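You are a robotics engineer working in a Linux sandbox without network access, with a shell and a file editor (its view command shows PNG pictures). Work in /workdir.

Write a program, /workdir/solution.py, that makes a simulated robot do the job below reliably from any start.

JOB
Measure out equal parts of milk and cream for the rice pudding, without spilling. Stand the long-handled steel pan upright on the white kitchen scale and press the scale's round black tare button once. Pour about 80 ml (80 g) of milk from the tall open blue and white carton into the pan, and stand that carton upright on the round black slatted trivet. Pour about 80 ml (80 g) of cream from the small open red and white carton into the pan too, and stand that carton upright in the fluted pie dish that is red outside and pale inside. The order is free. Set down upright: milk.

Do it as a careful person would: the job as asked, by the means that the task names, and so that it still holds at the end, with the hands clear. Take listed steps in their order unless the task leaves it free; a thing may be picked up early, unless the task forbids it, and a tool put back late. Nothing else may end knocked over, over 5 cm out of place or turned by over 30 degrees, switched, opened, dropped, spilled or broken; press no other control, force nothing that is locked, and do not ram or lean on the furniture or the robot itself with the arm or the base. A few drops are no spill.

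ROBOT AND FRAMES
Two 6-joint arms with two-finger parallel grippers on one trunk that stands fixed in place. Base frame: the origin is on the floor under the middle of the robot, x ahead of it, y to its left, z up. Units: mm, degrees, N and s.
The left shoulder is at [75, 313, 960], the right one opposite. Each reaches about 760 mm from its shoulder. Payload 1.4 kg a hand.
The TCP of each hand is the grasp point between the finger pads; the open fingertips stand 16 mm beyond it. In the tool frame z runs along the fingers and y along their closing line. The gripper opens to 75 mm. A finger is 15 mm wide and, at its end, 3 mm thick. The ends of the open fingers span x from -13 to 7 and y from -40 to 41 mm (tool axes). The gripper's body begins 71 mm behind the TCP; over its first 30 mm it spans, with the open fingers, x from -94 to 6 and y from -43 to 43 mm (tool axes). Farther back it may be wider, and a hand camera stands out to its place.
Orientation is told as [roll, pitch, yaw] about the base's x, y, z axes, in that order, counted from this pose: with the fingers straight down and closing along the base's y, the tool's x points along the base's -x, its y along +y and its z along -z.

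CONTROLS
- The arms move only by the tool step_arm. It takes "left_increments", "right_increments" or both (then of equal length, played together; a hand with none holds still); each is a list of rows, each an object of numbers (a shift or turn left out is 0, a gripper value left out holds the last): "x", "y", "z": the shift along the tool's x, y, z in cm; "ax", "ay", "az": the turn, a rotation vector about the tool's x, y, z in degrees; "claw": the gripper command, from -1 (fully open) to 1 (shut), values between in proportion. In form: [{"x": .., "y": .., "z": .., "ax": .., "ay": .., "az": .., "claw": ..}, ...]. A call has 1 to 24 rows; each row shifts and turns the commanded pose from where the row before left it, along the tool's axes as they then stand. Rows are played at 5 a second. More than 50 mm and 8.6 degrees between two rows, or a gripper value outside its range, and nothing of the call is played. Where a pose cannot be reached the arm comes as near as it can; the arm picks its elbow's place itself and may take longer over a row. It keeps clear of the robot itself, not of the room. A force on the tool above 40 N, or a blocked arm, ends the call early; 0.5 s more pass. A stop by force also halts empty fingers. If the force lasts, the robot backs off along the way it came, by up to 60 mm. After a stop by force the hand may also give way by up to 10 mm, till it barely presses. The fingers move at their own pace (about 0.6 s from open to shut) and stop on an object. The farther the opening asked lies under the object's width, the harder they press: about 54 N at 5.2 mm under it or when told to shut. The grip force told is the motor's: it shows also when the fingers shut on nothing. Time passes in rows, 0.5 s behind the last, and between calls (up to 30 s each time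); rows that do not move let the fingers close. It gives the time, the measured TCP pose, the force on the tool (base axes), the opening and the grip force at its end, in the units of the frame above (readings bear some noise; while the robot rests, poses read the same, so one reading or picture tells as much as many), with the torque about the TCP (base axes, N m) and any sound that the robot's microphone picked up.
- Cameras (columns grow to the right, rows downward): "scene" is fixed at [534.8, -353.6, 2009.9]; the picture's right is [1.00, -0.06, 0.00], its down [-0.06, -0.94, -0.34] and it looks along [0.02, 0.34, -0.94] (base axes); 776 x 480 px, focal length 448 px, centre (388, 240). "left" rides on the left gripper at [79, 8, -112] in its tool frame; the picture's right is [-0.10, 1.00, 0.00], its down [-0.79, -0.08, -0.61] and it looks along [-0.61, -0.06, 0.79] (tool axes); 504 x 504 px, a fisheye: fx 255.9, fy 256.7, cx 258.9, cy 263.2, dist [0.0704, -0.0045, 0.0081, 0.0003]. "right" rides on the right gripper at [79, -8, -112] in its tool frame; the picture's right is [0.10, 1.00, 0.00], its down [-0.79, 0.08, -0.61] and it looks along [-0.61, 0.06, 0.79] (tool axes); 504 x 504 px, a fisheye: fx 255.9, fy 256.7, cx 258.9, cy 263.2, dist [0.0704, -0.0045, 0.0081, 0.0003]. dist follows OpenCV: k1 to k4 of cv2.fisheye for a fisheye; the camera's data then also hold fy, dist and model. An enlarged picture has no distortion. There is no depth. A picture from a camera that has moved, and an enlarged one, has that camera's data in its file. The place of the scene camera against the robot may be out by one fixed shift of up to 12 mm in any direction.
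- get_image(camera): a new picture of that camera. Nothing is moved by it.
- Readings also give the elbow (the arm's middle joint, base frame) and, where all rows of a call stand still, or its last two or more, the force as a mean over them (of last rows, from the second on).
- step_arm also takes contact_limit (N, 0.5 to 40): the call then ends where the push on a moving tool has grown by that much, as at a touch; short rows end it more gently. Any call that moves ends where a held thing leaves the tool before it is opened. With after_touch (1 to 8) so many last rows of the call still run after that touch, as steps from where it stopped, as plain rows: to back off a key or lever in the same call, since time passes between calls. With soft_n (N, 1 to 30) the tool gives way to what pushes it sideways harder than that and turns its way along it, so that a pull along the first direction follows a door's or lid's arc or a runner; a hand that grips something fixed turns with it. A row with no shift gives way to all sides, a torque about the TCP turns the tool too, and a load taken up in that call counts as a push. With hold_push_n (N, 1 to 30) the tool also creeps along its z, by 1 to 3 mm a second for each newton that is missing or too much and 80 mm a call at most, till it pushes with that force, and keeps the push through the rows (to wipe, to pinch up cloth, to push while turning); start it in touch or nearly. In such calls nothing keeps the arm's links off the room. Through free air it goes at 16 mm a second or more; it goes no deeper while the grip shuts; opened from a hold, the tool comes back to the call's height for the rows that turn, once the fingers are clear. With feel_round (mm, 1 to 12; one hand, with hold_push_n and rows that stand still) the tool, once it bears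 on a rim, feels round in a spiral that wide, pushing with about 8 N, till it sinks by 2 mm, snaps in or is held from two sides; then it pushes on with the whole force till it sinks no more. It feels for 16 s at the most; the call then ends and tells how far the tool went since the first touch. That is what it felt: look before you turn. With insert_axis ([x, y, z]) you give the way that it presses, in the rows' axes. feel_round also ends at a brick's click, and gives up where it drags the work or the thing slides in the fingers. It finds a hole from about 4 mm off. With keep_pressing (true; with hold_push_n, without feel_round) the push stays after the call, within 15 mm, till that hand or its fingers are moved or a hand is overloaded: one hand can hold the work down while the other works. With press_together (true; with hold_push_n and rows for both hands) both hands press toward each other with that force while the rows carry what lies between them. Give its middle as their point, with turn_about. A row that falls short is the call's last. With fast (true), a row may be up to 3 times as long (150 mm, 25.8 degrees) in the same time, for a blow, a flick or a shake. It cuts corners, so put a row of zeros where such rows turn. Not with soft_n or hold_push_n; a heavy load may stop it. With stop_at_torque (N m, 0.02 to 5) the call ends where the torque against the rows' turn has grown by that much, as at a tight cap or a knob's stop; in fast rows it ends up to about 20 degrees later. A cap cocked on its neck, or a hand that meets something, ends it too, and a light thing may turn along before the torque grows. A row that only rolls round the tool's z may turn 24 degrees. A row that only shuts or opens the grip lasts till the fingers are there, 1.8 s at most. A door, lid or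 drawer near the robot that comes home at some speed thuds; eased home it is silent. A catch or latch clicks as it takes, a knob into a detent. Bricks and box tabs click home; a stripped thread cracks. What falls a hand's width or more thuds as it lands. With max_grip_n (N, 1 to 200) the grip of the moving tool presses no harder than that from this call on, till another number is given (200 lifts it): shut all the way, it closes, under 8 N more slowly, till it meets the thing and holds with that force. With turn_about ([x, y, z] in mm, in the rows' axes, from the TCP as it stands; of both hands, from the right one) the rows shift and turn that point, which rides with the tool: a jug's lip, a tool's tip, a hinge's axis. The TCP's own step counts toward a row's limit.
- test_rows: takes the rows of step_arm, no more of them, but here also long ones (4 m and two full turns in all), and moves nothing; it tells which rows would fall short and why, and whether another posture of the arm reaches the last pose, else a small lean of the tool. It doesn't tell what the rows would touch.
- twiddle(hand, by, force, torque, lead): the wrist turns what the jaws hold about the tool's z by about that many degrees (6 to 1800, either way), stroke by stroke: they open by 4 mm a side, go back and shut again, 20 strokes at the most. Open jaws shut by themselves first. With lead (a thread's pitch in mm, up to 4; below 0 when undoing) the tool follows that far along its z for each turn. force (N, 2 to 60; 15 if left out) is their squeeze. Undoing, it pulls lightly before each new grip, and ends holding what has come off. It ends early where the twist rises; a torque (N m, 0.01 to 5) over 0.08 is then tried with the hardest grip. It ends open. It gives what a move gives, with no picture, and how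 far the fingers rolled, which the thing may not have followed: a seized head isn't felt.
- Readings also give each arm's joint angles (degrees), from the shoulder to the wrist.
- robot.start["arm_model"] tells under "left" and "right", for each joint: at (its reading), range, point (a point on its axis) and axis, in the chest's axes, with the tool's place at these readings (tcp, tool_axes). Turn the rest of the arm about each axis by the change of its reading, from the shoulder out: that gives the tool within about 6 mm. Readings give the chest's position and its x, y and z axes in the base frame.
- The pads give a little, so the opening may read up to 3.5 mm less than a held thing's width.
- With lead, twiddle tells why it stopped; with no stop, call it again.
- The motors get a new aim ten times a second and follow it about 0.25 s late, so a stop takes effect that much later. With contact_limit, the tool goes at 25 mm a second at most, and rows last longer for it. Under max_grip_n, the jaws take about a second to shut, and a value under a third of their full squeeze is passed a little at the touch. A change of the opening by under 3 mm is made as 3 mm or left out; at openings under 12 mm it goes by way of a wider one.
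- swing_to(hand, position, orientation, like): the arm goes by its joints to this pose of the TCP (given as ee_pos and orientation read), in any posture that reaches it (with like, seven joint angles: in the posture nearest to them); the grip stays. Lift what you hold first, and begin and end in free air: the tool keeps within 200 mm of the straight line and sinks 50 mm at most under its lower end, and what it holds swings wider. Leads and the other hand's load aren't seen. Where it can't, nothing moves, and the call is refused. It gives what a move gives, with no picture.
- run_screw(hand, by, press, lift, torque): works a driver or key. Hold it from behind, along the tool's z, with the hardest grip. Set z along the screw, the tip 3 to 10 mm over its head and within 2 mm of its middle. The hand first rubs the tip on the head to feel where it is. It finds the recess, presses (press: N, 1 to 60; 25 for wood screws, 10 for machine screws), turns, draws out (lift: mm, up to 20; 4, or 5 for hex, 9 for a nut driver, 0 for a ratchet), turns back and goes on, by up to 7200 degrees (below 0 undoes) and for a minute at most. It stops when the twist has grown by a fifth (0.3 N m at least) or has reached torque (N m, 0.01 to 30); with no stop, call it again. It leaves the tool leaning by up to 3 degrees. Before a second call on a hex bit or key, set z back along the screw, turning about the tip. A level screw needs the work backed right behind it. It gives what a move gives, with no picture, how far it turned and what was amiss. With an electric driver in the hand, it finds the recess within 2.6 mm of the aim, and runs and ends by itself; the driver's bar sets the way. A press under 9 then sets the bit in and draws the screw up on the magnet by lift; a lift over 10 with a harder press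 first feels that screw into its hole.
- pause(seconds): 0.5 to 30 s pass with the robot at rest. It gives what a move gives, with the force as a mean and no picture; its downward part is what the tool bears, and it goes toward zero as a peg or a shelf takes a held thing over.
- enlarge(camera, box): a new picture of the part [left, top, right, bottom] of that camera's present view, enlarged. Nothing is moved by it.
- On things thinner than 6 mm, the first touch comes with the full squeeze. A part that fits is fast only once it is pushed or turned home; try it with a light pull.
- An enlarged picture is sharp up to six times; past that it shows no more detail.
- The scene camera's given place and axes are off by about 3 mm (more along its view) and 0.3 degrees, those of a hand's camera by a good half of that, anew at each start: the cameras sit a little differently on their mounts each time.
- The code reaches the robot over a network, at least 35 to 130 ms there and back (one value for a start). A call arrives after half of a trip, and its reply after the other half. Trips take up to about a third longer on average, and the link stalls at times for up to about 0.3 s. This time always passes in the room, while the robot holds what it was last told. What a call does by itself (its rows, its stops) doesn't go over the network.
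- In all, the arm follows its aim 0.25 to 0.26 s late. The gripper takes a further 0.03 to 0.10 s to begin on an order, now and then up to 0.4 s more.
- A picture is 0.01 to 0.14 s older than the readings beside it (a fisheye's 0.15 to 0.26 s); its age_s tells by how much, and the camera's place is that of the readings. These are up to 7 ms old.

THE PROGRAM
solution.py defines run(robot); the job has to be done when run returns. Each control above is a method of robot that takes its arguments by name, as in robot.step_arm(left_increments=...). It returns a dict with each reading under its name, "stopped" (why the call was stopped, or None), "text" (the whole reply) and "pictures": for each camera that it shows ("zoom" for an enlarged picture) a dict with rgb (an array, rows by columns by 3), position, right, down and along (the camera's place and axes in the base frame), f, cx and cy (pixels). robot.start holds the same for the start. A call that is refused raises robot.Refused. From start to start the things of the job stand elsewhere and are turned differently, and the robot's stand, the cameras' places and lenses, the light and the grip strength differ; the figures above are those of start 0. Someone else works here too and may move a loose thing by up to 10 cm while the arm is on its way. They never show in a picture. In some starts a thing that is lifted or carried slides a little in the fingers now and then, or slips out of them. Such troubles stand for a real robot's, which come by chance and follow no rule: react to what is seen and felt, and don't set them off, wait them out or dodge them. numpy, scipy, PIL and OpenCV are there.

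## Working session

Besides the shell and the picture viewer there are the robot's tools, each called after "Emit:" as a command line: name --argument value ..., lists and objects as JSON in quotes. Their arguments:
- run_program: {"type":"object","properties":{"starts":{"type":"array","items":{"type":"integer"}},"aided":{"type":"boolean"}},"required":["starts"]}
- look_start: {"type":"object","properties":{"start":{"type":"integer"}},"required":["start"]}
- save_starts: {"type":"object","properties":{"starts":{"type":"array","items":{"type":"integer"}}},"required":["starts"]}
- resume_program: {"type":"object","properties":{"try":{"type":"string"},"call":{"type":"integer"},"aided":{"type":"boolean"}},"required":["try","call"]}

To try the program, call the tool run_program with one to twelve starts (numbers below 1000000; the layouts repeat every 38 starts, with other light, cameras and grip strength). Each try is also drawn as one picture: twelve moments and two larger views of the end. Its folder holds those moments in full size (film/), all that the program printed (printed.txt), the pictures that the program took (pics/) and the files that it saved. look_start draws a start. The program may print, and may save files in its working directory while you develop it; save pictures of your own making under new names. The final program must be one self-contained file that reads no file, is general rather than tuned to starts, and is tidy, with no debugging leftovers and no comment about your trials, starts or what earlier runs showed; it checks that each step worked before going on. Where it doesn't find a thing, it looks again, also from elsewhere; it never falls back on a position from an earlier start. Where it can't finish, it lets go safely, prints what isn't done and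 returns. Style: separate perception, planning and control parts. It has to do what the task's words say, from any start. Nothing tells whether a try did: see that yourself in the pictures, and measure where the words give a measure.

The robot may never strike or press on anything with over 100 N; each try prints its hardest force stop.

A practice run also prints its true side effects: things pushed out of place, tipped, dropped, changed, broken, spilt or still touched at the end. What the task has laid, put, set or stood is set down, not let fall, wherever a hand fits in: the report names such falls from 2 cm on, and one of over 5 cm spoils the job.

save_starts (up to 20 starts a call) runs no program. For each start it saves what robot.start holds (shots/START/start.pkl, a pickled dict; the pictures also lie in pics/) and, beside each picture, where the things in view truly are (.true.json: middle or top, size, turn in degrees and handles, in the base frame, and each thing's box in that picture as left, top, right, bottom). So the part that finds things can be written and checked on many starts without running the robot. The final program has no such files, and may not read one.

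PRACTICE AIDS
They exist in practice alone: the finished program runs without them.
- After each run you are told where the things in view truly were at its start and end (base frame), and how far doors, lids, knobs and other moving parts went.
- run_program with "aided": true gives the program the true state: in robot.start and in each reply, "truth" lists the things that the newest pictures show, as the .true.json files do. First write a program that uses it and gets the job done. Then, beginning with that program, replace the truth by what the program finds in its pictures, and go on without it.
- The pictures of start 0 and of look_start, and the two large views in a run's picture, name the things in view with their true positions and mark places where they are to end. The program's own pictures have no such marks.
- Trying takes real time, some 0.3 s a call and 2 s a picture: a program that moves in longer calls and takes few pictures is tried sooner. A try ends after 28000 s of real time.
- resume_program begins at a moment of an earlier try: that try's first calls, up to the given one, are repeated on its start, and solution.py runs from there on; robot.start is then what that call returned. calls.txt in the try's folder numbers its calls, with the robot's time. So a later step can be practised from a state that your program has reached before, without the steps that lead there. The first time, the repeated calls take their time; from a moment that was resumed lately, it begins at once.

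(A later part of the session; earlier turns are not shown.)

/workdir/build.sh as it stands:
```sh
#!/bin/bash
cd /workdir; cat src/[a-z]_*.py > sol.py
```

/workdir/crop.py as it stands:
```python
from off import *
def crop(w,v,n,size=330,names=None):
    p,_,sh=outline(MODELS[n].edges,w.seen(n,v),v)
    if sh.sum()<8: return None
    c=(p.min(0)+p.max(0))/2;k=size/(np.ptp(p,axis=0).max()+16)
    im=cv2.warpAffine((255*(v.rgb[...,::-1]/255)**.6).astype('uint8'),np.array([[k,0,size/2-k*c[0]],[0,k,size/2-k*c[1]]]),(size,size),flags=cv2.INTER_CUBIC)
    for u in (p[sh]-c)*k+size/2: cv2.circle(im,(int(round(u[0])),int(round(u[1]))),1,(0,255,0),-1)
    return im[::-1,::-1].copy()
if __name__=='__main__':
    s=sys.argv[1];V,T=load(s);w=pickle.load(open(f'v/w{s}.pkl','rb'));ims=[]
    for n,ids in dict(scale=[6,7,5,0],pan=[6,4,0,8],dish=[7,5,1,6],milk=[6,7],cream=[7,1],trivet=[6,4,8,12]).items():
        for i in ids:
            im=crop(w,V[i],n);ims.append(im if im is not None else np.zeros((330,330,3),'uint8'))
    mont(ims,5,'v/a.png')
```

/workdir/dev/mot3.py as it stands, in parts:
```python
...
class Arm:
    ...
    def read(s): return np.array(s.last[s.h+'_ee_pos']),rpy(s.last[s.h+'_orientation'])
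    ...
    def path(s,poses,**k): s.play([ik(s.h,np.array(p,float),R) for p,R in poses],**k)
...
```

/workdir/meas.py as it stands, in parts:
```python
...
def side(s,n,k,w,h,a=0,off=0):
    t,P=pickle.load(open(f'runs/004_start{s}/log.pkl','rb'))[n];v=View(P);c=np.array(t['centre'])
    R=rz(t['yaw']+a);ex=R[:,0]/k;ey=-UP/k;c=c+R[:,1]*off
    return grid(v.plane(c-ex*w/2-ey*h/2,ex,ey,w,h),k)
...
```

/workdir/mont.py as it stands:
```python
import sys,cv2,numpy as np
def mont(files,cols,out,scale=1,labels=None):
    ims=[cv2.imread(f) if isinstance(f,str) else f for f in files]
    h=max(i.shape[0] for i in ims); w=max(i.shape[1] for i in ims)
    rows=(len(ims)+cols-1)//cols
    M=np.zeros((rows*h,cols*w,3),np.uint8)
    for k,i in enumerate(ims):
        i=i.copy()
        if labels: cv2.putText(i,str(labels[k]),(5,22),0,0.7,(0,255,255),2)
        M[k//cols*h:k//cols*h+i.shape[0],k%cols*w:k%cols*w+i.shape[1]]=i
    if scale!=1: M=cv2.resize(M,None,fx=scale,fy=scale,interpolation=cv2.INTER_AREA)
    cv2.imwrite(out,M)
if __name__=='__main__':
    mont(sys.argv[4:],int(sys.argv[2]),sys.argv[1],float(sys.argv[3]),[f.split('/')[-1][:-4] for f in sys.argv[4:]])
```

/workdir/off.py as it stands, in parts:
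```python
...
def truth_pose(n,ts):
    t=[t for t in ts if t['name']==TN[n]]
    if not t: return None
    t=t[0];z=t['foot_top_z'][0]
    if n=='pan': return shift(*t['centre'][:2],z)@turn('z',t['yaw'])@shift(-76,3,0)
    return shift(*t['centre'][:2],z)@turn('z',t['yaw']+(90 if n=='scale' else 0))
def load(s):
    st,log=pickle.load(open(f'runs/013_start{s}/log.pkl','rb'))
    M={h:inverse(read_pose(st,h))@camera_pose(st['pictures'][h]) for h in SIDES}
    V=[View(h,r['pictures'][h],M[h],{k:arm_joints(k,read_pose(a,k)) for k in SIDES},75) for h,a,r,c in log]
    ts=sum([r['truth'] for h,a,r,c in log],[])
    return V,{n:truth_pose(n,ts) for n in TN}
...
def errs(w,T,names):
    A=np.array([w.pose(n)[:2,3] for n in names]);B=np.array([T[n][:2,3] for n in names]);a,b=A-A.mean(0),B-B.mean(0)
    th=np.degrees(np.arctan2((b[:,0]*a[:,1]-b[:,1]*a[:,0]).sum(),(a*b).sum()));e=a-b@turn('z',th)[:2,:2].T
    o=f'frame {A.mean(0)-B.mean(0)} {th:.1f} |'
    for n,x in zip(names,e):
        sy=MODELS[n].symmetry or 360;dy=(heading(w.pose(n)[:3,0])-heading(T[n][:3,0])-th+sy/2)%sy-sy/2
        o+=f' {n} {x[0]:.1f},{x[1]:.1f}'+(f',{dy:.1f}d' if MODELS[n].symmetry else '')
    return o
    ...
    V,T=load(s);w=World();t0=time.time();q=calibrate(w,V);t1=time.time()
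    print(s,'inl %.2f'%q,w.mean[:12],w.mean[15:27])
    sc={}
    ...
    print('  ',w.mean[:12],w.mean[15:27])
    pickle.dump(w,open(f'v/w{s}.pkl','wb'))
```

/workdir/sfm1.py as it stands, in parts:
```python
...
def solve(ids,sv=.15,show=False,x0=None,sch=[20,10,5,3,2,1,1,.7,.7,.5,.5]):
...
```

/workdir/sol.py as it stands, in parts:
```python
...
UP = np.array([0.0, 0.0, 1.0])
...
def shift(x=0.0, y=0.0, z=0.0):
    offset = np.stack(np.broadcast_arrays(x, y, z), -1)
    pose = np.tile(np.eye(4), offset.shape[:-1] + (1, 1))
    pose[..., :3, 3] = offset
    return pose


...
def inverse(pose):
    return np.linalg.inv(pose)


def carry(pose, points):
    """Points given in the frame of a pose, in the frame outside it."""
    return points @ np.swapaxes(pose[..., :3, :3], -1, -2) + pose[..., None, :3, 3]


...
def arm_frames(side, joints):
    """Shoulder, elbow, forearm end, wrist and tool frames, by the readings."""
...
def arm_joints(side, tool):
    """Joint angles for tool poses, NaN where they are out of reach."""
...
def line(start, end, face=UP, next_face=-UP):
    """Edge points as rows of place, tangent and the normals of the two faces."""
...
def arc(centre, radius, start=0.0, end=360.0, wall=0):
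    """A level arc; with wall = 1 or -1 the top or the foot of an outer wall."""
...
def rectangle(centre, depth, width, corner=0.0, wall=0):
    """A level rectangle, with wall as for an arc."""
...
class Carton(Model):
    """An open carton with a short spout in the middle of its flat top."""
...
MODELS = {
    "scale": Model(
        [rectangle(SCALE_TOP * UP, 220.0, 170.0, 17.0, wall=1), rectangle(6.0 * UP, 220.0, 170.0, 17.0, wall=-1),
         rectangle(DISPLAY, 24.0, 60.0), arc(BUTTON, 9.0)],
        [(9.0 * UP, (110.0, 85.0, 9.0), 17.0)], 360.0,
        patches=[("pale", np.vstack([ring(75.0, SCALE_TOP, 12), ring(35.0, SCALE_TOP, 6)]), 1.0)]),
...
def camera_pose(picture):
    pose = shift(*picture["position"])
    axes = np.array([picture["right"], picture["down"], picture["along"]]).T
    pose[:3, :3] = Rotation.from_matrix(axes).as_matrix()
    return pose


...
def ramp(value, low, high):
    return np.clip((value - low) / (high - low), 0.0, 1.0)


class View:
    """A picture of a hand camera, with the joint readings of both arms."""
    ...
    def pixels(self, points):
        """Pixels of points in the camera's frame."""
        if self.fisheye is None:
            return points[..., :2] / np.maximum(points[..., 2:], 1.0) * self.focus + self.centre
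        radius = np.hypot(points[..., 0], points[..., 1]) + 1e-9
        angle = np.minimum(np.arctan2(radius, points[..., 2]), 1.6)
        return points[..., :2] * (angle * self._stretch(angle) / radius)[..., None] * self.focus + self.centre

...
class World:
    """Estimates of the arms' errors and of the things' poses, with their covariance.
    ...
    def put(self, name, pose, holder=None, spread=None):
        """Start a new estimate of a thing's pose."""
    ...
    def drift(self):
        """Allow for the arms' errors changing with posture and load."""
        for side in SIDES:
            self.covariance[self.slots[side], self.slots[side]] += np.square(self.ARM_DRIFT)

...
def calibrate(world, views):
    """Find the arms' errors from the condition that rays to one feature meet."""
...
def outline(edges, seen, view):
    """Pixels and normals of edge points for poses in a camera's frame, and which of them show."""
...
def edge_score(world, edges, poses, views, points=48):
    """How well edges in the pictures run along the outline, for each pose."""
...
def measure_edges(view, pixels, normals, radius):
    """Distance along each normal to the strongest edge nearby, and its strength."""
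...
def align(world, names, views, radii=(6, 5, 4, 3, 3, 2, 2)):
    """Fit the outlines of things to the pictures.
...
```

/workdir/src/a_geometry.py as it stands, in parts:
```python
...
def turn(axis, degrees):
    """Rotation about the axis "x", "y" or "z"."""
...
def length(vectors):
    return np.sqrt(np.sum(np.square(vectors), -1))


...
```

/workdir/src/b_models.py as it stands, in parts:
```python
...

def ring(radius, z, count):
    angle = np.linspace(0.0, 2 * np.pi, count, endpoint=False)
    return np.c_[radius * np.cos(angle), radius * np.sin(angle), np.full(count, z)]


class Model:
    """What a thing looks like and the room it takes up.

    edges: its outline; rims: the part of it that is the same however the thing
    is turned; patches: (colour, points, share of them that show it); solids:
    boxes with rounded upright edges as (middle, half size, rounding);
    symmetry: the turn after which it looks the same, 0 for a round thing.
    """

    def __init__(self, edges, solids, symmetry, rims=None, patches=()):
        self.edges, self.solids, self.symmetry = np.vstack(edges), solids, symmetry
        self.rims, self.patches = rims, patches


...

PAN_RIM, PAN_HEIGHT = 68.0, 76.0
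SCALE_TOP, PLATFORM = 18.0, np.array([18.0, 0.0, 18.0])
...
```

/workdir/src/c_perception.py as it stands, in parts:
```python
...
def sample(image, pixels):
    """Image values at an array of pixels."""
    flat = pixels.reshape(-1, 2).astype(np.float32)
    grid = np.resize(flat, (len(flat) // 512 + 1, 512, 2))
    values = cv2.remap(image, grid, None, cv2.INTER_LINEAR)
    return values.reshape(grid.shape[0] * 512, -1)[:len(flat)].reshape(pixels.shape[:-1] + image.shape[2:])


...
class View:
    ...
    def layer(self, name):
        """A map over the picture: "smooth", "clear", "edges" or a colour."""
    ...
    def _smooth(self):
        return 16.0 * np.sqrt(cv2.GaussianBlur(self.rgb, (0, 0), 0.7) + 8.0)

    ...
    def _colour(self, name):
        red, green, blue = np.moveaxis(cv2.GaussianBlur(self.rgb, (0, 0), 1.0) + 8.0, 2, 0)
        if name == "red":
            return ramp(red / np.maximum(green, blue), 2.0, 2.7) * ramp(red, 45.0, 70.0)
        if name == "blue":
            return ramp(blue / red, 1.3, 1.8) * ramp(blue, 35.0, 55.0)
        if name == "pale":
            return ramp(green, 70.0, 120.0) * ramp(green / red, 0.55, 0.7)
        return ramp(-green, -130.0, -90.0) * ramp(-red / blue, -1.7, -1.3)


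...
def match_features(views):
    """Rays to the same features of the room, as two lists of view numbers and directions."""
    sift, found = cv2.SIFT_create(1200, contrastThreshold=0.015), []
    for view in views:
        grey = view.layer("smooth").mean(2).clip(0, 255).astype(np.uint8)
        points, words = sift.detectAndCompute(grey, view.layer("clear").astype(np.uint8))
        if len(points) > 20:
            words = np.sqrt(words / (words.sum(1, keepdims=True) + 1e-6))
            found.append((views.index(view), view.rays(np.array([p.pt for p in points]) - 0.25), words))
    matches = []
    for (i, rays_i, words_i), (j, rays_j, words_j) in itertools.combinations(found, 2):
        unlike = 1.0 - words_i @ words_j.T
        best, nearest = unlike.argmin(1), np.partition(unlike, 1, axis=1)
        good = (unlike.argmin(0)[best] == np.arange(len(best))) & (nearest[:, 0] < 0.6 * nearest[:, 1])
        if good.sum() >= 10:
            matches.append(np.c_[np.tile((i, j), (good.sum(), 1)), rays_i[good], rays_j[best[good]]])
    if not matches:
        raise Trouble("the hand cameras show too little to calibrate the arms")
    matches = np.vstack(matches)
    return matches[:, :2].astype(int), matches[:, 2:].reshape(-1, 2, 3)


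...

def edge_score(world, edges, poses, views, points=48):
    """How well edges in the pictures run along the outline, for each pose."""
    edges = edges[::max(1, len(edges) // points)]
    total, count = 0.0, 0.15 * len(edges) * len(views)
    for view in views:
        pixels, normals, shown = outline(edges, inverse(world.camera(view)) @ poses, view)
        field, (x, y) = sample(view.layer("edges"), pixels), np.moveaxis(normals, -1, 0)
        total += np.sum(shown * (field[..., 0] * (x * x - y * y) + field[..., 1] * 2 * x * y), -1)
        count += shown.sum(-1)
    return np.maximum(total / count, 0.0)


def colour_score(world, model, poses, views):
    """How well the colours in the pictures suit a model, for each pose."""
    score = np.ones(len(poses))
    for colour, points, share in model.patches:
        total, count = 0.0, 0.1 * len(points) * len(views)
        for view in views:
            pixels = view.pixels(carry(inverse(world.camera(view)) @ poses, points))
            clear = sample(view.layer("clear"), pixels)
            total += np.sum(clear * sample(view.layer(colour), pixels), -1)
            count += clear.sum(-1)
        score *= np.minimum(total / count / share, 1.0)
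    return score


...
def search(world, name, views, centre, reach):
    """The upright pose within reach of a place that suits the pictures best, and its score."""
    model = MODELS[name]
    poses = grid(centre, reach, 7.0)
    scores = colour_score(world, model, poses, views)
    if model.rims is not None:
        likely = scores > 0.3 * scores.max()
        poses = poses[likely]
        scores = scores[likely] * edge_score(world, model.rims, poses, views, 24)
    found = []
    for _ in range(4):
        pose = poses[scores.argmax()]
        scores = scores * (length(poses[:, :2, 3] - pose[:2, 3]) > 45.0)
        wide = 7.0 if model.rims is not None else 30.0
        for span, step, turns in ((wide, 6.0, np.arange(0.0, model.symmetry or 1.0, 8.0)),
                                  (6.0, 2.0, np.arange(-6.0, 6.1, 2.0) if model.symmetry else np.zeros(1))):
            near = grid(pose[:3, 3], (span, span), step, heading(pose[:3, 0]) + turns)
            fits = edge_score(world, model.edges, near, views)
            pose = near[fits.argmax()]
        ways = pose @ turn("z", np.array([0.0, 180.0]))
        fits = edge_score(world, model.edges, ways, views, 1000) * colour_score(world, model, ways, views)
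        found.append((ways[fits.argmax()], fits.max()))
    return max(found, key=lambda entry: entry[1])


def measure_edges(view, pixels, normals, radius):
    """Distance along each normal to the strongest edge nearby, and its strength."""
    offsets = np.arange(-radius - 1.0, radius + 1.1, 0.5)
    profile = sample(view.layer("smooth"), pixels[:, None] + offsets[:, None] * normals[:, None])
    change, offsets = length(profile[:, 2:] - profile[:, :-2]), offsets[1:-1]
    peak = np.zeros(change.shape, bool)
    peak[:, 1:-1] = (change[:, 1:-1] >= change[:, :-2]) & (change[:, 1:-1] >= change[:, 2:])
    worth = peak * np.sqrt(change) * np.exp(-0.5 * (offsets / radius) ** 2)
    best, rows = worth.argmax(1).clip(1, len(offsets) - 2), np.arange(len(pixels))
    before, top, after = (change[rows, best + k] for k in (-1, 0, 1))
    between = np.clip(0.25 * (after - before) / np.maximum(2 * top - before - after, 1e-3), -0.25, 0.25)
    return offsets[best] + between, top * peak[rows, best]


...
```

View /workdir/v/a.png

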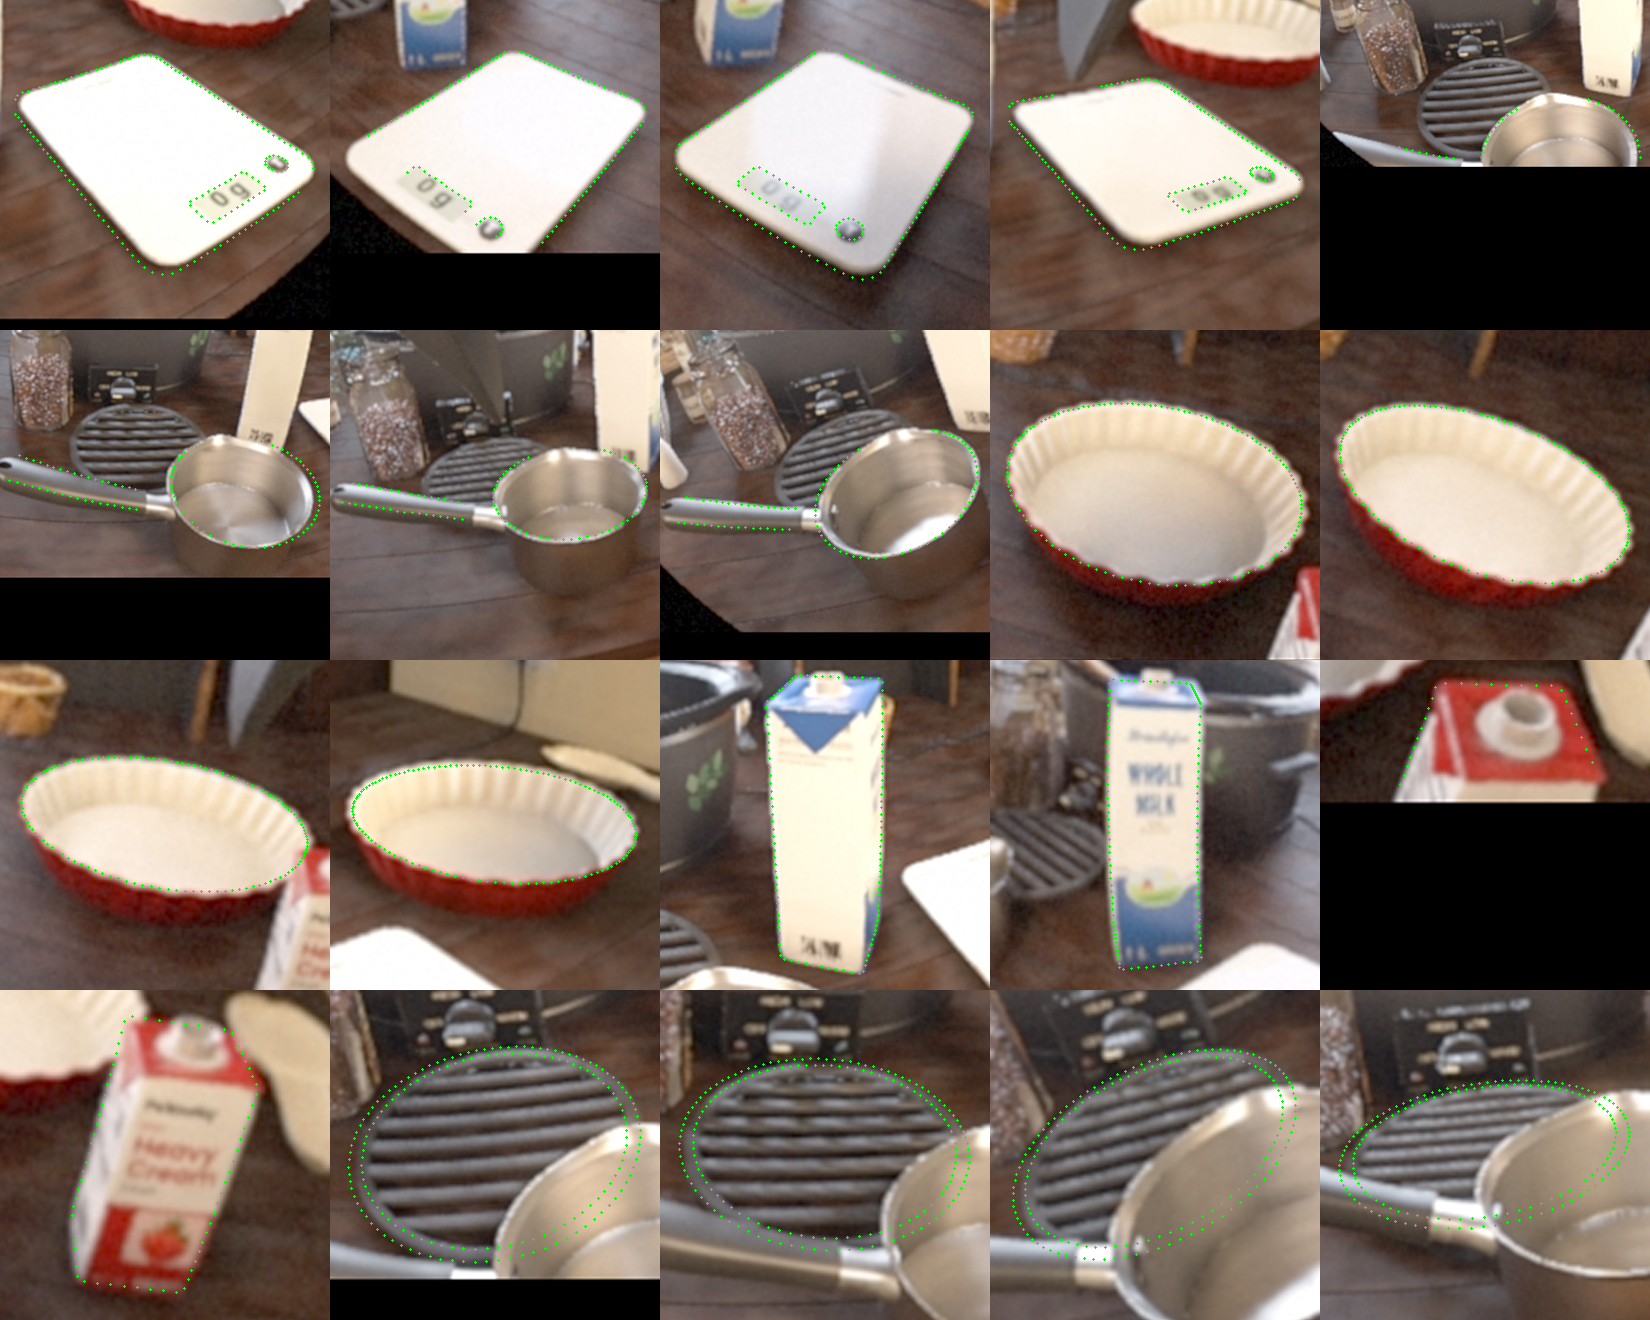

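```bash
cd /workdir; cat > shape.py <<'E'
from off import *
import sol,copy
S=[0,4,7,17,25,27,29,36];D={}
for s in S:
    V,T=load(s);w=World();calibrate(w,V);w.covariance[6,6]+=400;w.covariance[21,21]+=400;w.covariance[6,21]+=400;w.covariance[21,6]+=400
    for n in MODELS:
        if T[n] is None: T[n]=shift(*T['trivet'][:3,3])@shift(-45,-350)
        w.put(n,T[n],spread=[.5,.5,.1,.05,.05,.4])
    # coarse common shift
    best=max((sum(edge_score(w,MODELS[n].edges,(shift(dx,dy,dz)@T[n])[None],V)[0] for n in('milk','scale','dish')),dx,dy,dz) for dx in range(-30,31,5) for dy in range(-10,11,5) for dz in(0,))
    for k in(6,21): w.mean[k:k+3]-=best[1:]
    w.drift();D[s]=V,T,w
P=dict(sl=220,sw=170,st=18,nl=220,nw=170,nz=11,dx=-86,dl=24,dw=60,br=9,bz=21,bx=-86,by=-55,pr=67,pz=74,px=0,py=0,hy0=11.5,hy1=15,hz0=56,hz1=84,hc=0,mw=66,mh=220,mb=0,cw=53,ch=120,cb=0,dr=124,dz=44,to=90,tz=17,ti=82)
def fix(f,a,b):
    A=f(*a);sol.EDGE_STEP=6.
    return A
def build(p):
    g=type('o',(),p);o={}
    def R(c,d,w,r=0,wall=0,d0=None,w0=None):
        e=rectangle(np.zeros(3),d0,w0,r,wall);e[:,0]*=d/d0;e[:,1]*=w/w0;e[:,:3]+=c;return e
    def A(c,r,r0,*a):
        e=arc(np.zeros(3),r0,*a);e[:,:3]=e[:,:3]*r/r0+c;return e
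    o['scale']=np.vstack([R(UP*g.st,g.sl,g.sw,17,1,220,170),R(UP*g.nz,g.nl,g.nw,17,-1,220,170),R(np.array([g.dx,0,18]),g.dl,g.dw,0,0,24,60),A(np.array([g.bx,g.by,g.bz]),g.br,9)])
    o['pan']=np.vstack([A(np.array([g.px,g.py,g.pz]),g.pr,67,-60,240)]+[line((95,g.py+y*g.hy0,g.hz0),(205,g.py+g.hc+y*g.hy1,g.hz1))[:17] for y in(-1,1)])
    for n,w,h,b,w0,h0 in(('milk',g.mw,g.mh,g.mb,66,220),('cream',g.cw,g.ch,g.cb,53,120)):
        e=Carton(w0,h0,'red').edges;e[:,:2]*=w/w0;e[:,2]=b+e[:,2]*(h-b)/h0;o[n]=e
    o['dish']=A(UP*g.dz,g.dr,124);o['trivet']=np.vstack([A(UP*g.tz,g.to,90),A(UP*g.tz,g.ti,82)])
    return o
keys=list(P);P0=dict(P)
for it in range(7):
    E=build(P);dE={k:build({**P,k:P[k]+.01}) for k in keys}
    for n in E: MODELS[n].edges=E[n]
    H=np.eye(len(keys))*.3;b=np.array([P0[k]-P[k] for k in keys])*.3;rep=[]
    for s,(V,T,w0) in D.items():
        w=copy.deepcopy(w0);w.mean,_,q=align(w,['scale','milk','cream']+(['dish'] if it>1 else []),V,(10,8,6,5,4,3,3,2,2));rep.append([q[n][1] for n in('scale','milk','cream')])
        if it==6: print(s,w.mean[:12],w.mean[15:27]);pickle.dump(w,open(f'v/w{s}.pkl','wb'))
        for n in E:
            for v in V:
                seen=w.seen(n,v);px,nr,sh=outline(E[n],seen,v)
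                if sh.sum()<6: continue
                rad=5 if it<3 else 3;e,stg=measure_edges(v,px[sh],nr[sh],rad);wt=ramp(stg,4,25)/(1+(2*e/rad)**2)**2*min(1,25/sh.sum())
                J=np.array([((v.pixels(carry(seen,dE[k][n][sh,:3]))-px[sh])*nr[sh]).sum(1)/.01 for k in keys]).T
                H+=J.T@(J*wt[:,None]);b+=J.T@(wt*e)
    for k,d in zip(keys,np.linalg.solve(H,b)): P[k]+=d
    print(np.mean(rep,0),' '.join(f'{k}={v:.1f}' for k,v in P.items()))
pickle.dump(build(P),open('v/edges.pkl','wb'))
E
time python shape.py
```

```text
[0.83 0.79 0.82] sl=218.3 sw=170.7 st=17.3 nl=218.8 nw=169.1 nz=11.0 dx=-86.3 dl=21.3 dw=59.5 br=8.6 bz=18.5 bx=-85.6 by=-55.3 pr=68.2 pz=72.4 px=0.6 py=-0.5 hy0=12.3 hy1=15.5 hz0=56.3 hz1=82.6 hc=-0.4 mw=66.8 mh=220.8 mb=0.1 cw=53.2 ch=120.4 cb=-0.0 dr=127.6 dz=43.0 to=89.7 tz=17.2 ti=82.7
[0.88 0.82 0.82] sl=217.4 sw=170.9 st=17.2 nl=218.8 nw=169.0 nz=11.2 dx=-86.4 dl=20.4 dw=59.5 br=8.5 bz=17.8 bx=-85.8 by=-55.3 pr=69.2 pz=71.4 px=1.0 py=-0.7 hy0=13.6 hy1=15.7 hz0=57.2 hz1=80.5 hc=-2.0 mw=67.0 mh=221.3 mb=0.1 cw=53.4 ch=120.8 cb=0.0 dr=128.4 dz=42.5 to=89.5 tz=17.3 ti=83.4
[0.89 0.84 0.83] sl=217.0 sw=171.0 st=17.1 nl=219.3 nw=169.4 nz=11.5 dx=-86.5 dl=20.1 dw=59.4 br=8.3 bz=17.7 bx=-86.2 by=-55.3 pr=69.6 pz=71.1 px=1.2 py=-0.9 hy0=14.4 hy1=16.0 hz0=58.1 hz1=79.1 hc=-3.6 mw=67.2 mh=221.7 mb=0.0 cw=53.5 ch=121.3 cb=0.1 dr=128.5 dz=42.5 to=89.4 tz=17.5 ti=84.2
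[0.89 0.84 0.83] sl=216.9 sw=171.1 st=17.0 nl=219.7 nw=169.6 nz=11.6 dx=-86.7 dl=20.6 dw=59.6 br=8.4 bz=17.9 bx=-86.3 by=-55.3 pr=69.7 pz=71.1 px=1.3 py=-0.9 hy0=14.9 hy1=15.8 hz0=58.0 hz1=80.2 hc=-2.5 mw=67.2 mh=221.7 mb=-0.3 cw=53.6 ch=121.5 cb=0.1 dr=128.6 dz=42.4 to=89.4 tz=17.4 ti=84.7
[0.89 0.84 0.83] sl=216.8 sw=171.2 st=17.0 nl=219.9 nw=169.7 nz=11.7 dx=-86.8 dl=20.8 dw=59.6 br=8.5 bz=18.0 bx=-86.3 by=-55.3 pr=69.8 pz=71.1 px=1.4 py=-0.8 hy0=15.2 hy1=15.6 hz0=58.1 hz1=80.7 hc=-1.9 mw=67.3 mh=221.8 mb=-0.5 cw=53.6 ch=121.7 cb=0.1 dr=128.6 dz=42.4 to=89.5 tz=17.3 ti=85.4
[0.89 0.84 0.83] sl=216.8 sw=171.2 st=17.0 nl=220.0 nw=169.7 nz=11.7 dx=-86.8 dl=21.0 dw=59.6 br=8.5 bz=18.1 bx=-86.4 by=-55.3 pr=69.9 pz=71.1 px=1.5 py=-0.7 hy0=15.5 hy1=15.6 hz0=58.3 hz1=80.9 hc=-1.6 mw=67.3 mh=221.8 mb=-0.6 cw=53.7 ch=121.9 cb=0.1 dr=128.7 dz=42.4 to=89.6 tz=17.2 ti=86.2
0 [-0.34  0.71 -0.29  7.09 -1.48  0.9  25.71 -1.24 -7.52 -3.91 -0.15  1.64] [ 1.07  0.53 -0.29  0.57  2.11 -2.23 -0.39 -1.09  4.86  1.73 -0.37 -2.26]
4 [ 0.25  0.79 -0.08 -1.05  1.09 -0.94 -7.83 -1.61  5.82 -0.53 -0.07 -0.91] [ 0.75  0.68 -0.19  1.02  1.49 -1.13  1.45 -0.25  5.47 -2.7   1.71  1.33]
7 [-0.53  0.7   0.2   2.08 -1.46  0.01  6.82 -0.38  6.64  1.12  0.07 -1.52] [ 0.08  0.64 -0.66 -1.06 -0.68  3.16 -7.94 -5.09  3.96  0.31 -1.08 -2.42]
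17 [ 0.51  0.5   0.42  2.92  1.61 -0.7  11.33 -0.56  3.57  1.08 -0.47 -1.47] [-0.13  0.52 -0.24  2.97 -1.93  1.02  9.97 -7.03  2.45  1.95 -1.28 -2.53]
25 [ 0.05  0.91 -0.71  0.25 -0.08 -1.84 -1.37 -0.46  4.4   0.63 -0.27 -0.98] [ 0.51  1.1  -0.15  2.42  0.1   0.22  6.05 -4.86 10.25 -0.11  1.15 -0.38]
27 [-0.5   0.49  0.11  3.93 -0.66 -4.85 14.05 -3.92 -0.09  1.73 -0.89 -2.12] [ 0.37  0.33 -0.1   0.45  0.75 -0.08 -1.43 -1.03  5.28  2.56  0.49 -2.16]
29 [ -0.27   0.59   0.06  -3.3   -1.1   -2.36 -14.03   0.02   6.89   1.44   0.58  -1.36] [  0.09   0.54  -0.41  -2.31  -0.48  -0.01 -13.15  -2.34   3.74   0.87  -0.93  -1.91]
36 [ 0.02  0.53 -0.22  2.86 -0.29 -2.73  9.15 -0.92  0.09 -0.17 -0.69 -1.05] [ -0.48   0.38  -0.18  -2.35  -2.12  -1.7  -12.65  -2.27   3.07  -1.67   1.04  -0.6 ]
[0.89 0.84 0.83] sl=216.7 sw=171.3 st=17.0 nl=220.1 nw=169.8 nz=11.7 dx=-86.9 dl=21.1 dw=59.6 br=8.5 bz=18.1 bx=-86.4 by=-55.3 pr=69.9 pz=71.2 px=1.6 py=-0.6 hy0=15.6 hy1=15.6 hz0=58.4 hz1=81.1 hc=-1.4 mw=67.3 mh=221.9 mb=-0.7 cw=53.7 ch=122.0 cb=0.2 dr=128.7 dz=42.4 to=89.6 tz=16.9 ti=87.3
real	2m30.432s
user	2m45.222s
sys	0m2.567s
```

```bash
cd /workdir; python - <<'E'
s=open('src/b_models.py').read()
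a=s.index("def ring(")
s=s[:a]+'''def rod(start, end, across, depth, sides):
    """The long edges of a round rod, of which two make its outline from any side."""
    start, end = np.array(start, float), np.array(end, float)
    first = np.array([0.0, 1.0, 0.0])
    second = np.cross(end - start, first) / length(end - start)
    angle = np.arange(2 * sides + 1)[:, None] * np.pi / sides
    places = across * np.cos(angle) * first + depth * np.sin(angle) * second
    normals = depth * np.cos(angle) * first + across * np.sin(angle) * second
    return np.vstack([line(start + places[k], end + places[k], normals[k - 1], normals[k + 1])
                      for k in range(1, 2 * sides, 2)])


'''+s[a:]
a=s.index("PAN_RIM, PAN")
s=s[:a]+'''PAN_RIM, PAN_HEIGHT = 70.0, 72.0
SCALE_TOP, PLATFORM = 18.0, np.array([18.0, 0.0, 18.0])
DISPLAY, BUTTON = np.array([-86.0, 0.0, 18.0]), np.array([-86.0, -55.0, 21.0])
TRIVET_TOP, DISH_FLOOR = 18.0, 10.0

MODELS = {
    "scale": Model(
        [rectangle(16.5 * UP, 218.0, 170.0, 17.0, wall=1), rectangle(12.0 * UP, 220.0, 170.0, 17.0, wall=-1),
         rectangle(DISPLAY, 22.0, 60.0), arc(BUTTON - 2.5 * UP, 8.5)],
        [(9.0 * UP, (110.0, 85.0, 9.0), 17.0)], 360.0,
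        patches=[("pale", np.vstack([ring(75.0, SCALE_TOP, 12), ring(35.0, SCALE_TOP, 6)]), 1.0)],
        mark=("dull", ring(5.0, -2.0, 6) + BUTTON)),
    "dish": Model(
        [arc(42.5 * UP, 128.0)], [(22.5 * UP, (130.0, 130.0, 22.5), 130.0)], 0.0,
        rims=arc(42.5 * UP, 128.0),
        patches=[("pale", np.vstack([ring(105.0, 43.0, 12), ring(50.0, 43.0, 6)]), 1.0),
                 ("red", ring(110.0, 15.0, 16), 0.1)]),
    "milk": Carton(66.5, 220.5, "blue"),
    "cream": Carton(53.0, 120.5, "red"),
    "pan": Model(
        [arc(PAN_HEIGHT * UP, PAN_RIM, -60.0, 240.0), rod((105.0, 0.0, 59.0), (205.0, 0.0, 82.0), 14.0, 11.0, 8),
         rod(15.0 * UP, 55.0 * UP, 64.0, 64.0, 24)],
        [(38.0 * UP, (71.0, 71.0, 38.0), 71.0), ((105.0, 0.0, 60.0), (40.0, 14.0, 18.0), 5.0),
         ((180.0, 0.0, 79.0), (40.0, 17.0, 20.0), 10.0)], 360.0,
        rims=arc(PAN_HEIGHT * UP, PAN_RIM)),
    "trivet": Model(
        [arc(17.0 * UP, 89.5, wall=1), arc(10.0 * UP, 89.5, wall=-1), arc(17.0 * UP, 82.0)],
        [(9.0 * UP, (90.0, 90.0, 9.0), 90.0)], 0.0,
        rims=np.vstack([arc(17.0 * UP, 89.5), arc(17.0 * UP, 82.0)]),
        patches=[("dull", np.vstack([ring(80.0, TRIVET_TOP, 12), ring(40.0, TRIVET_TOP, 6)]), 0.8)]),
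}

'''
s=s.replace("rims=None, patches=()):","rims=None, patches=(), mark=None):").replace("self.rims, self.patches = rims, patches","self.rims, self.patches, self.mark = rims, patches, mark")
s=s.replace("""that show it); solids:
    boxes with""","""that show it); mark:
    (colour, points) that tell its front from its back; solids: boxes with
   """)
open('src/b_models.py','w').write(s)
s=open('src/c_perception.py').read()
s=s.replace('''        if name == "pale":
            return ramp(green, 70.0, 120.0) * ramp(green / red, 0.55, 0.7)
        return ramp(-green, -130.0, -90.0) * ramp(-red / blue, -1.7, -1.3)''','''        if name == "pale":
            return ramp(green, 70.0, 120.0) * ramp(green / red, 0.55, 0.7)
        return ramp(-green, -230.0, -110.0)''')
s=s.replace("def colour_score(world, model, poses, views):\n    \"\"\"How well the colours in the pictures suit a model, for each pose.\"\"\"","def colour_score(world, patches, poses, views):\n    \"\"\"How well the colours in the pictures suit a model's patches, for each pose.\"\"\"").replace("in model.patches:","in patches:").replace("colour_score(world, model, poses","colour_score(world, model.patches, poses")
s=s.replace('''        ways = pose @ turn("z", np.array([0.0, 180.0]))
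        fits = edge_score(world, model.edges, ways, views, 1000) * colour_score(world, model, ways, views)
        found.append((ways[fits.argmax()], fits.max()))
''','''        if model.mark:
            ways = pose @ turn("z", np.array([0.0, 180.0]))
            pose = ways[colour_score(world, [(*model.mark, 1.0)], ways, views).argmax()]
        found.append((pose, fits.max() * colour_score(world, model.patches, pose[None], views)[0]))
    global FOUND; FOUND=found
''')
s=s.replace("edges = edges[::max(1, len(edges) // points)]","edges = edges[::max(1, len(edges) // points)]").replace("def edge_score(world, edges, poses, views, points=48)","def edge_score(world, edges, poses, views, points=64)")
s=s.replace("count = 0.0, 0.15 * len(edges) * len(views)","count = 0.0, 6.0 * len(views)")
s=s.replace('''    profile = sample(view.layer("smooth"), pixels[:, None] + offsets[:, None] * normals[:, None])
''','''    profile = sample(view.layer("smooth"), pixels[:, None] + offsets[:, None] * normals[:, None])
''').replace("return 16.0 * np.sqrt(cv2.GaussianBlur(self.rgb, (0, 0), 0.7) + 8.0)","return 4.0 * (cv2.GaussianBlur(self.rgb, (0, 0), 0.7) + 8.0) ** 0.75")
s=s.replace("grey = view.layer(\"smooth\").mean(2).clip(0, 255).astype(np.uint8)","grey = (16.0 * np.sqrt(view.rgb.mean(2))).clip(0, 255).astype(np.uint8)")
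open('src/c_perception.py','w').write(s)
s=open('off.py').read()
a=s.index("    sc={}");b=s.index("    pickle.dump(w")
s=s[:a]+'''    o=''
    import sol
    for n in MODELS:
        p,sc=search(w,n,V,(600,0,900),(320,560));w.put(n,p)
        w.mean,w.covariance,ql=align(w,[n],V)
        ru=max([f[1] for f in sol.FOUND if length(f[0][:2,3]-p[:2,3])>30]+[0])
        o+=f' {n} {sc:.2f}/{ru:.2f} q{ql[n][1]:.2f}'
    print('  ',o,'t %.1f %.1f'%(t1-t0,time.time()-t1));print('  ',errs(w,T,[n for n in MODELS if T[n] is not None]))
'''+s[b:]
s=s.replace("print(s,'inl %.2f'%q,w.mean[:12],w.mean[15:27])","print(s,'inl %.2f'%q)").replace("shift(-76,3,0)","shift(-74.5,2.5,0)")
open('off.py','w').write(s)
E
./build.sh; (python off.py 0 4 7 17 > v/o1.txt 2>&1 &) ; python off.py 25 27 29 36; sleep 5; cat v/o1.txt
```

```text
25 inl 0.75
    scale 0.42/0.27 q0.90 dish 0.62/0.23 q0.95 milk 0.44/0.12 q0.85 cream 0.19/0.01 q0.89 pan 0.32/0.19 q0.81 trivet 0.22/0.16 q0.51 t 4.7 14.0
   frame [-7.63  1.59] -0.3 | scale -1.0,0.1,0.2d dish -0.6,-0.4 milk -0.3,0.8,0.9d cream 1.5,-1.9,-0.7d pan -1.9,0.2,-3.0d trivet 2.4,1.2
27 inl 0.70
    scale 0.58/0.16 q0.94 dish 0.62/0.13 q0.91 milk 0.40/0.00 q0.82 cream 0.21/0.02 q0.86 pan 0.28/0.21 q0.70 trivet 0.23/0.15 q0.50 t 4.8 13.7
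   frame [-8.62 -0.11] -0.4 | scale -0.9,-0.1,-0.0d dish 0.5,-0.7 milk 0.6,0.7,-0.1d cream 0.3,-1.1,0.7d pan -0.7,1.2,-2.1d trivet 0.3,0.0
29 inl 0.72
    scale 0.55/0.19 q0.91 dish 0.68/0.21 q0.95 milk 0.36/0.12 q0.88 cream 0.31/0.02 q0.86 pan 0.31/0.14 q0.71 trivet 0.26/0.18 q0.53 t 3.8 13.5
   frame [10.19  0.34] -0.3 | scale -1.2,-0.1,0.1d dish -0.2,0.8 milk -0.4,0.1,0.3d cream 0.6,-0.9,0.7d pan -0.5,-0.4,-9.7d trivet 1.6,0.5
36 inl 0.68
    scale 0.60/0.16 q0.94 dish 0.66/0.19 q0.93 milk 0.38/0.00 q0.87 cream 0.22/0.01 q0.82 pan 0.32/0.17 q0.74 trivet 0.18/0.16 q0.50 t 3.8 13.4
   frame [0.46 3.32] 0.2 | scale -0.6,0.3,-0.1d dish -0.3,0.2 milk -0.1,-0.5,-0.0d cream 0.7,-0.7,-0.9d pan -1.2,0.1,-2.2d trivet 1.5,0.7
0 inl 0.66
    scale 0.58/0.17 q0.88 dish 0.68/0.22 q0.92 milk 0.43/0.03 q0.73 cream 0.23/0.01 q0.84 pan 0.31/0.18 q0.63 trivet 0.22/0.18 q0.44 t 4.7 13.9
   frame [-12.45  -4.19] -0.6 | scale -0.2,0.2,-0.1d dish -0.1,-0.1 milk 0.9,-0.1,0.3d cream 0.4,0.4,0.3d pan -3.2,0.3,-3.3d trivet 2.2,-0.8
4 inl 0.69
    scale 0.37/0.24 q0.92 dish 0.64/0.24 q0.93 milk 0.24/0.06 q0.83 cream 0.35/0.03 q0.86 pan 0.35/0.16 q0.73 trivet 0.24/0.19 q0.55 t 3.4 13.7
   frame [-2.5  -1.87] -0.4 | scale -0.7,-0.3,-0.1d dish 0.3,-0.7 milk -0.1,0.1,-0.9d cream 0.2,-1.2,0.9d pan -1.4,0.4,-3.6d trivet 1.6,1.7
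7 inl 0.72
    scale 0.38/0.23 q0.72 dish 0.62/0.21 q0.90 milk 0.35/0.00 q0.83 cream 0.25/0.07 q0.77 pan 0.41/0.16 q0.80 trivet 0.15/0.15 q0.21 t 4.3 13.8
   frame [-44.43 -61.28] 9.3 | scale 30.7,54.8,-9.6d dish -15.3,40.2 milk 55.8,63.8,-11.2d cream 2.9,75.9,-11.1d pan 80.7,82.3,-11.4d trivet -154.8,-316.8
17 inl 0.72
    scale 0.54/0.20 q0.90 dish 0.70/0.22 q0.98 milk 0.33/0.01 q0.88 cream 0.12/0.00 q0.78 pan 0.35/0.15 q0.80 trivet 0.19/0.14 q0.53 t 4.3 13.2
   frame [-12.19   6.78] 0.3 | scale -0.4,-0.1,0.1d dish -0.7,0.8 milk 0.2,0.1,-0.8d cream 0.3,-0.9,2.3d pan 0.2,-0.1,-1.9d trivet 0.4,0.2
```

```bash
cd /workdir
python - <<'E'
from off import *
sys.path.insert(0,'dev')
import kin,cam
Z=pickle.load(open('runs/012_start13/log.pkl','rb'))
P=Z[0][2];T=camera_pose(P);mount=shift(79.4,-7.3,-110.3);mount[:3,:3]=Rotation.from_euler('xyz',[-37.74,0,84.42],degrees=True).as_matrix()
q=arm_joints('right',T@inverse(mount));C=shift(-.4,-3.7,2.8)@arm_frames('right',q+[-.6,.1,-.1,1,-1.2,3.1])[-1]@mount
def strip(z,k=8):
    v=View('right',z[2],mount,{},75);a,b=np.meshgrid(np.arange(-40,40,1/k),np.arange(-20,20,1/k))
    X=np.stack([484-b,-20-a,918+0*a],-1);return sample(v.rgb,v.pixels(carry(inverse(C),X))).astype('uint8')[...,::-1]
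ims=[strip(Z[i]) for i in(0,30,33,-1)]
for im in ims: cv2.rectangle(im.copy(),(80,64),(560,256),(0,255,0))
mont(ims,2,'v/a.png')
pickle.dump([strip(z) for z in Z],open('v/strips.pkl','wb'))
E
```

```text
(no output)
```

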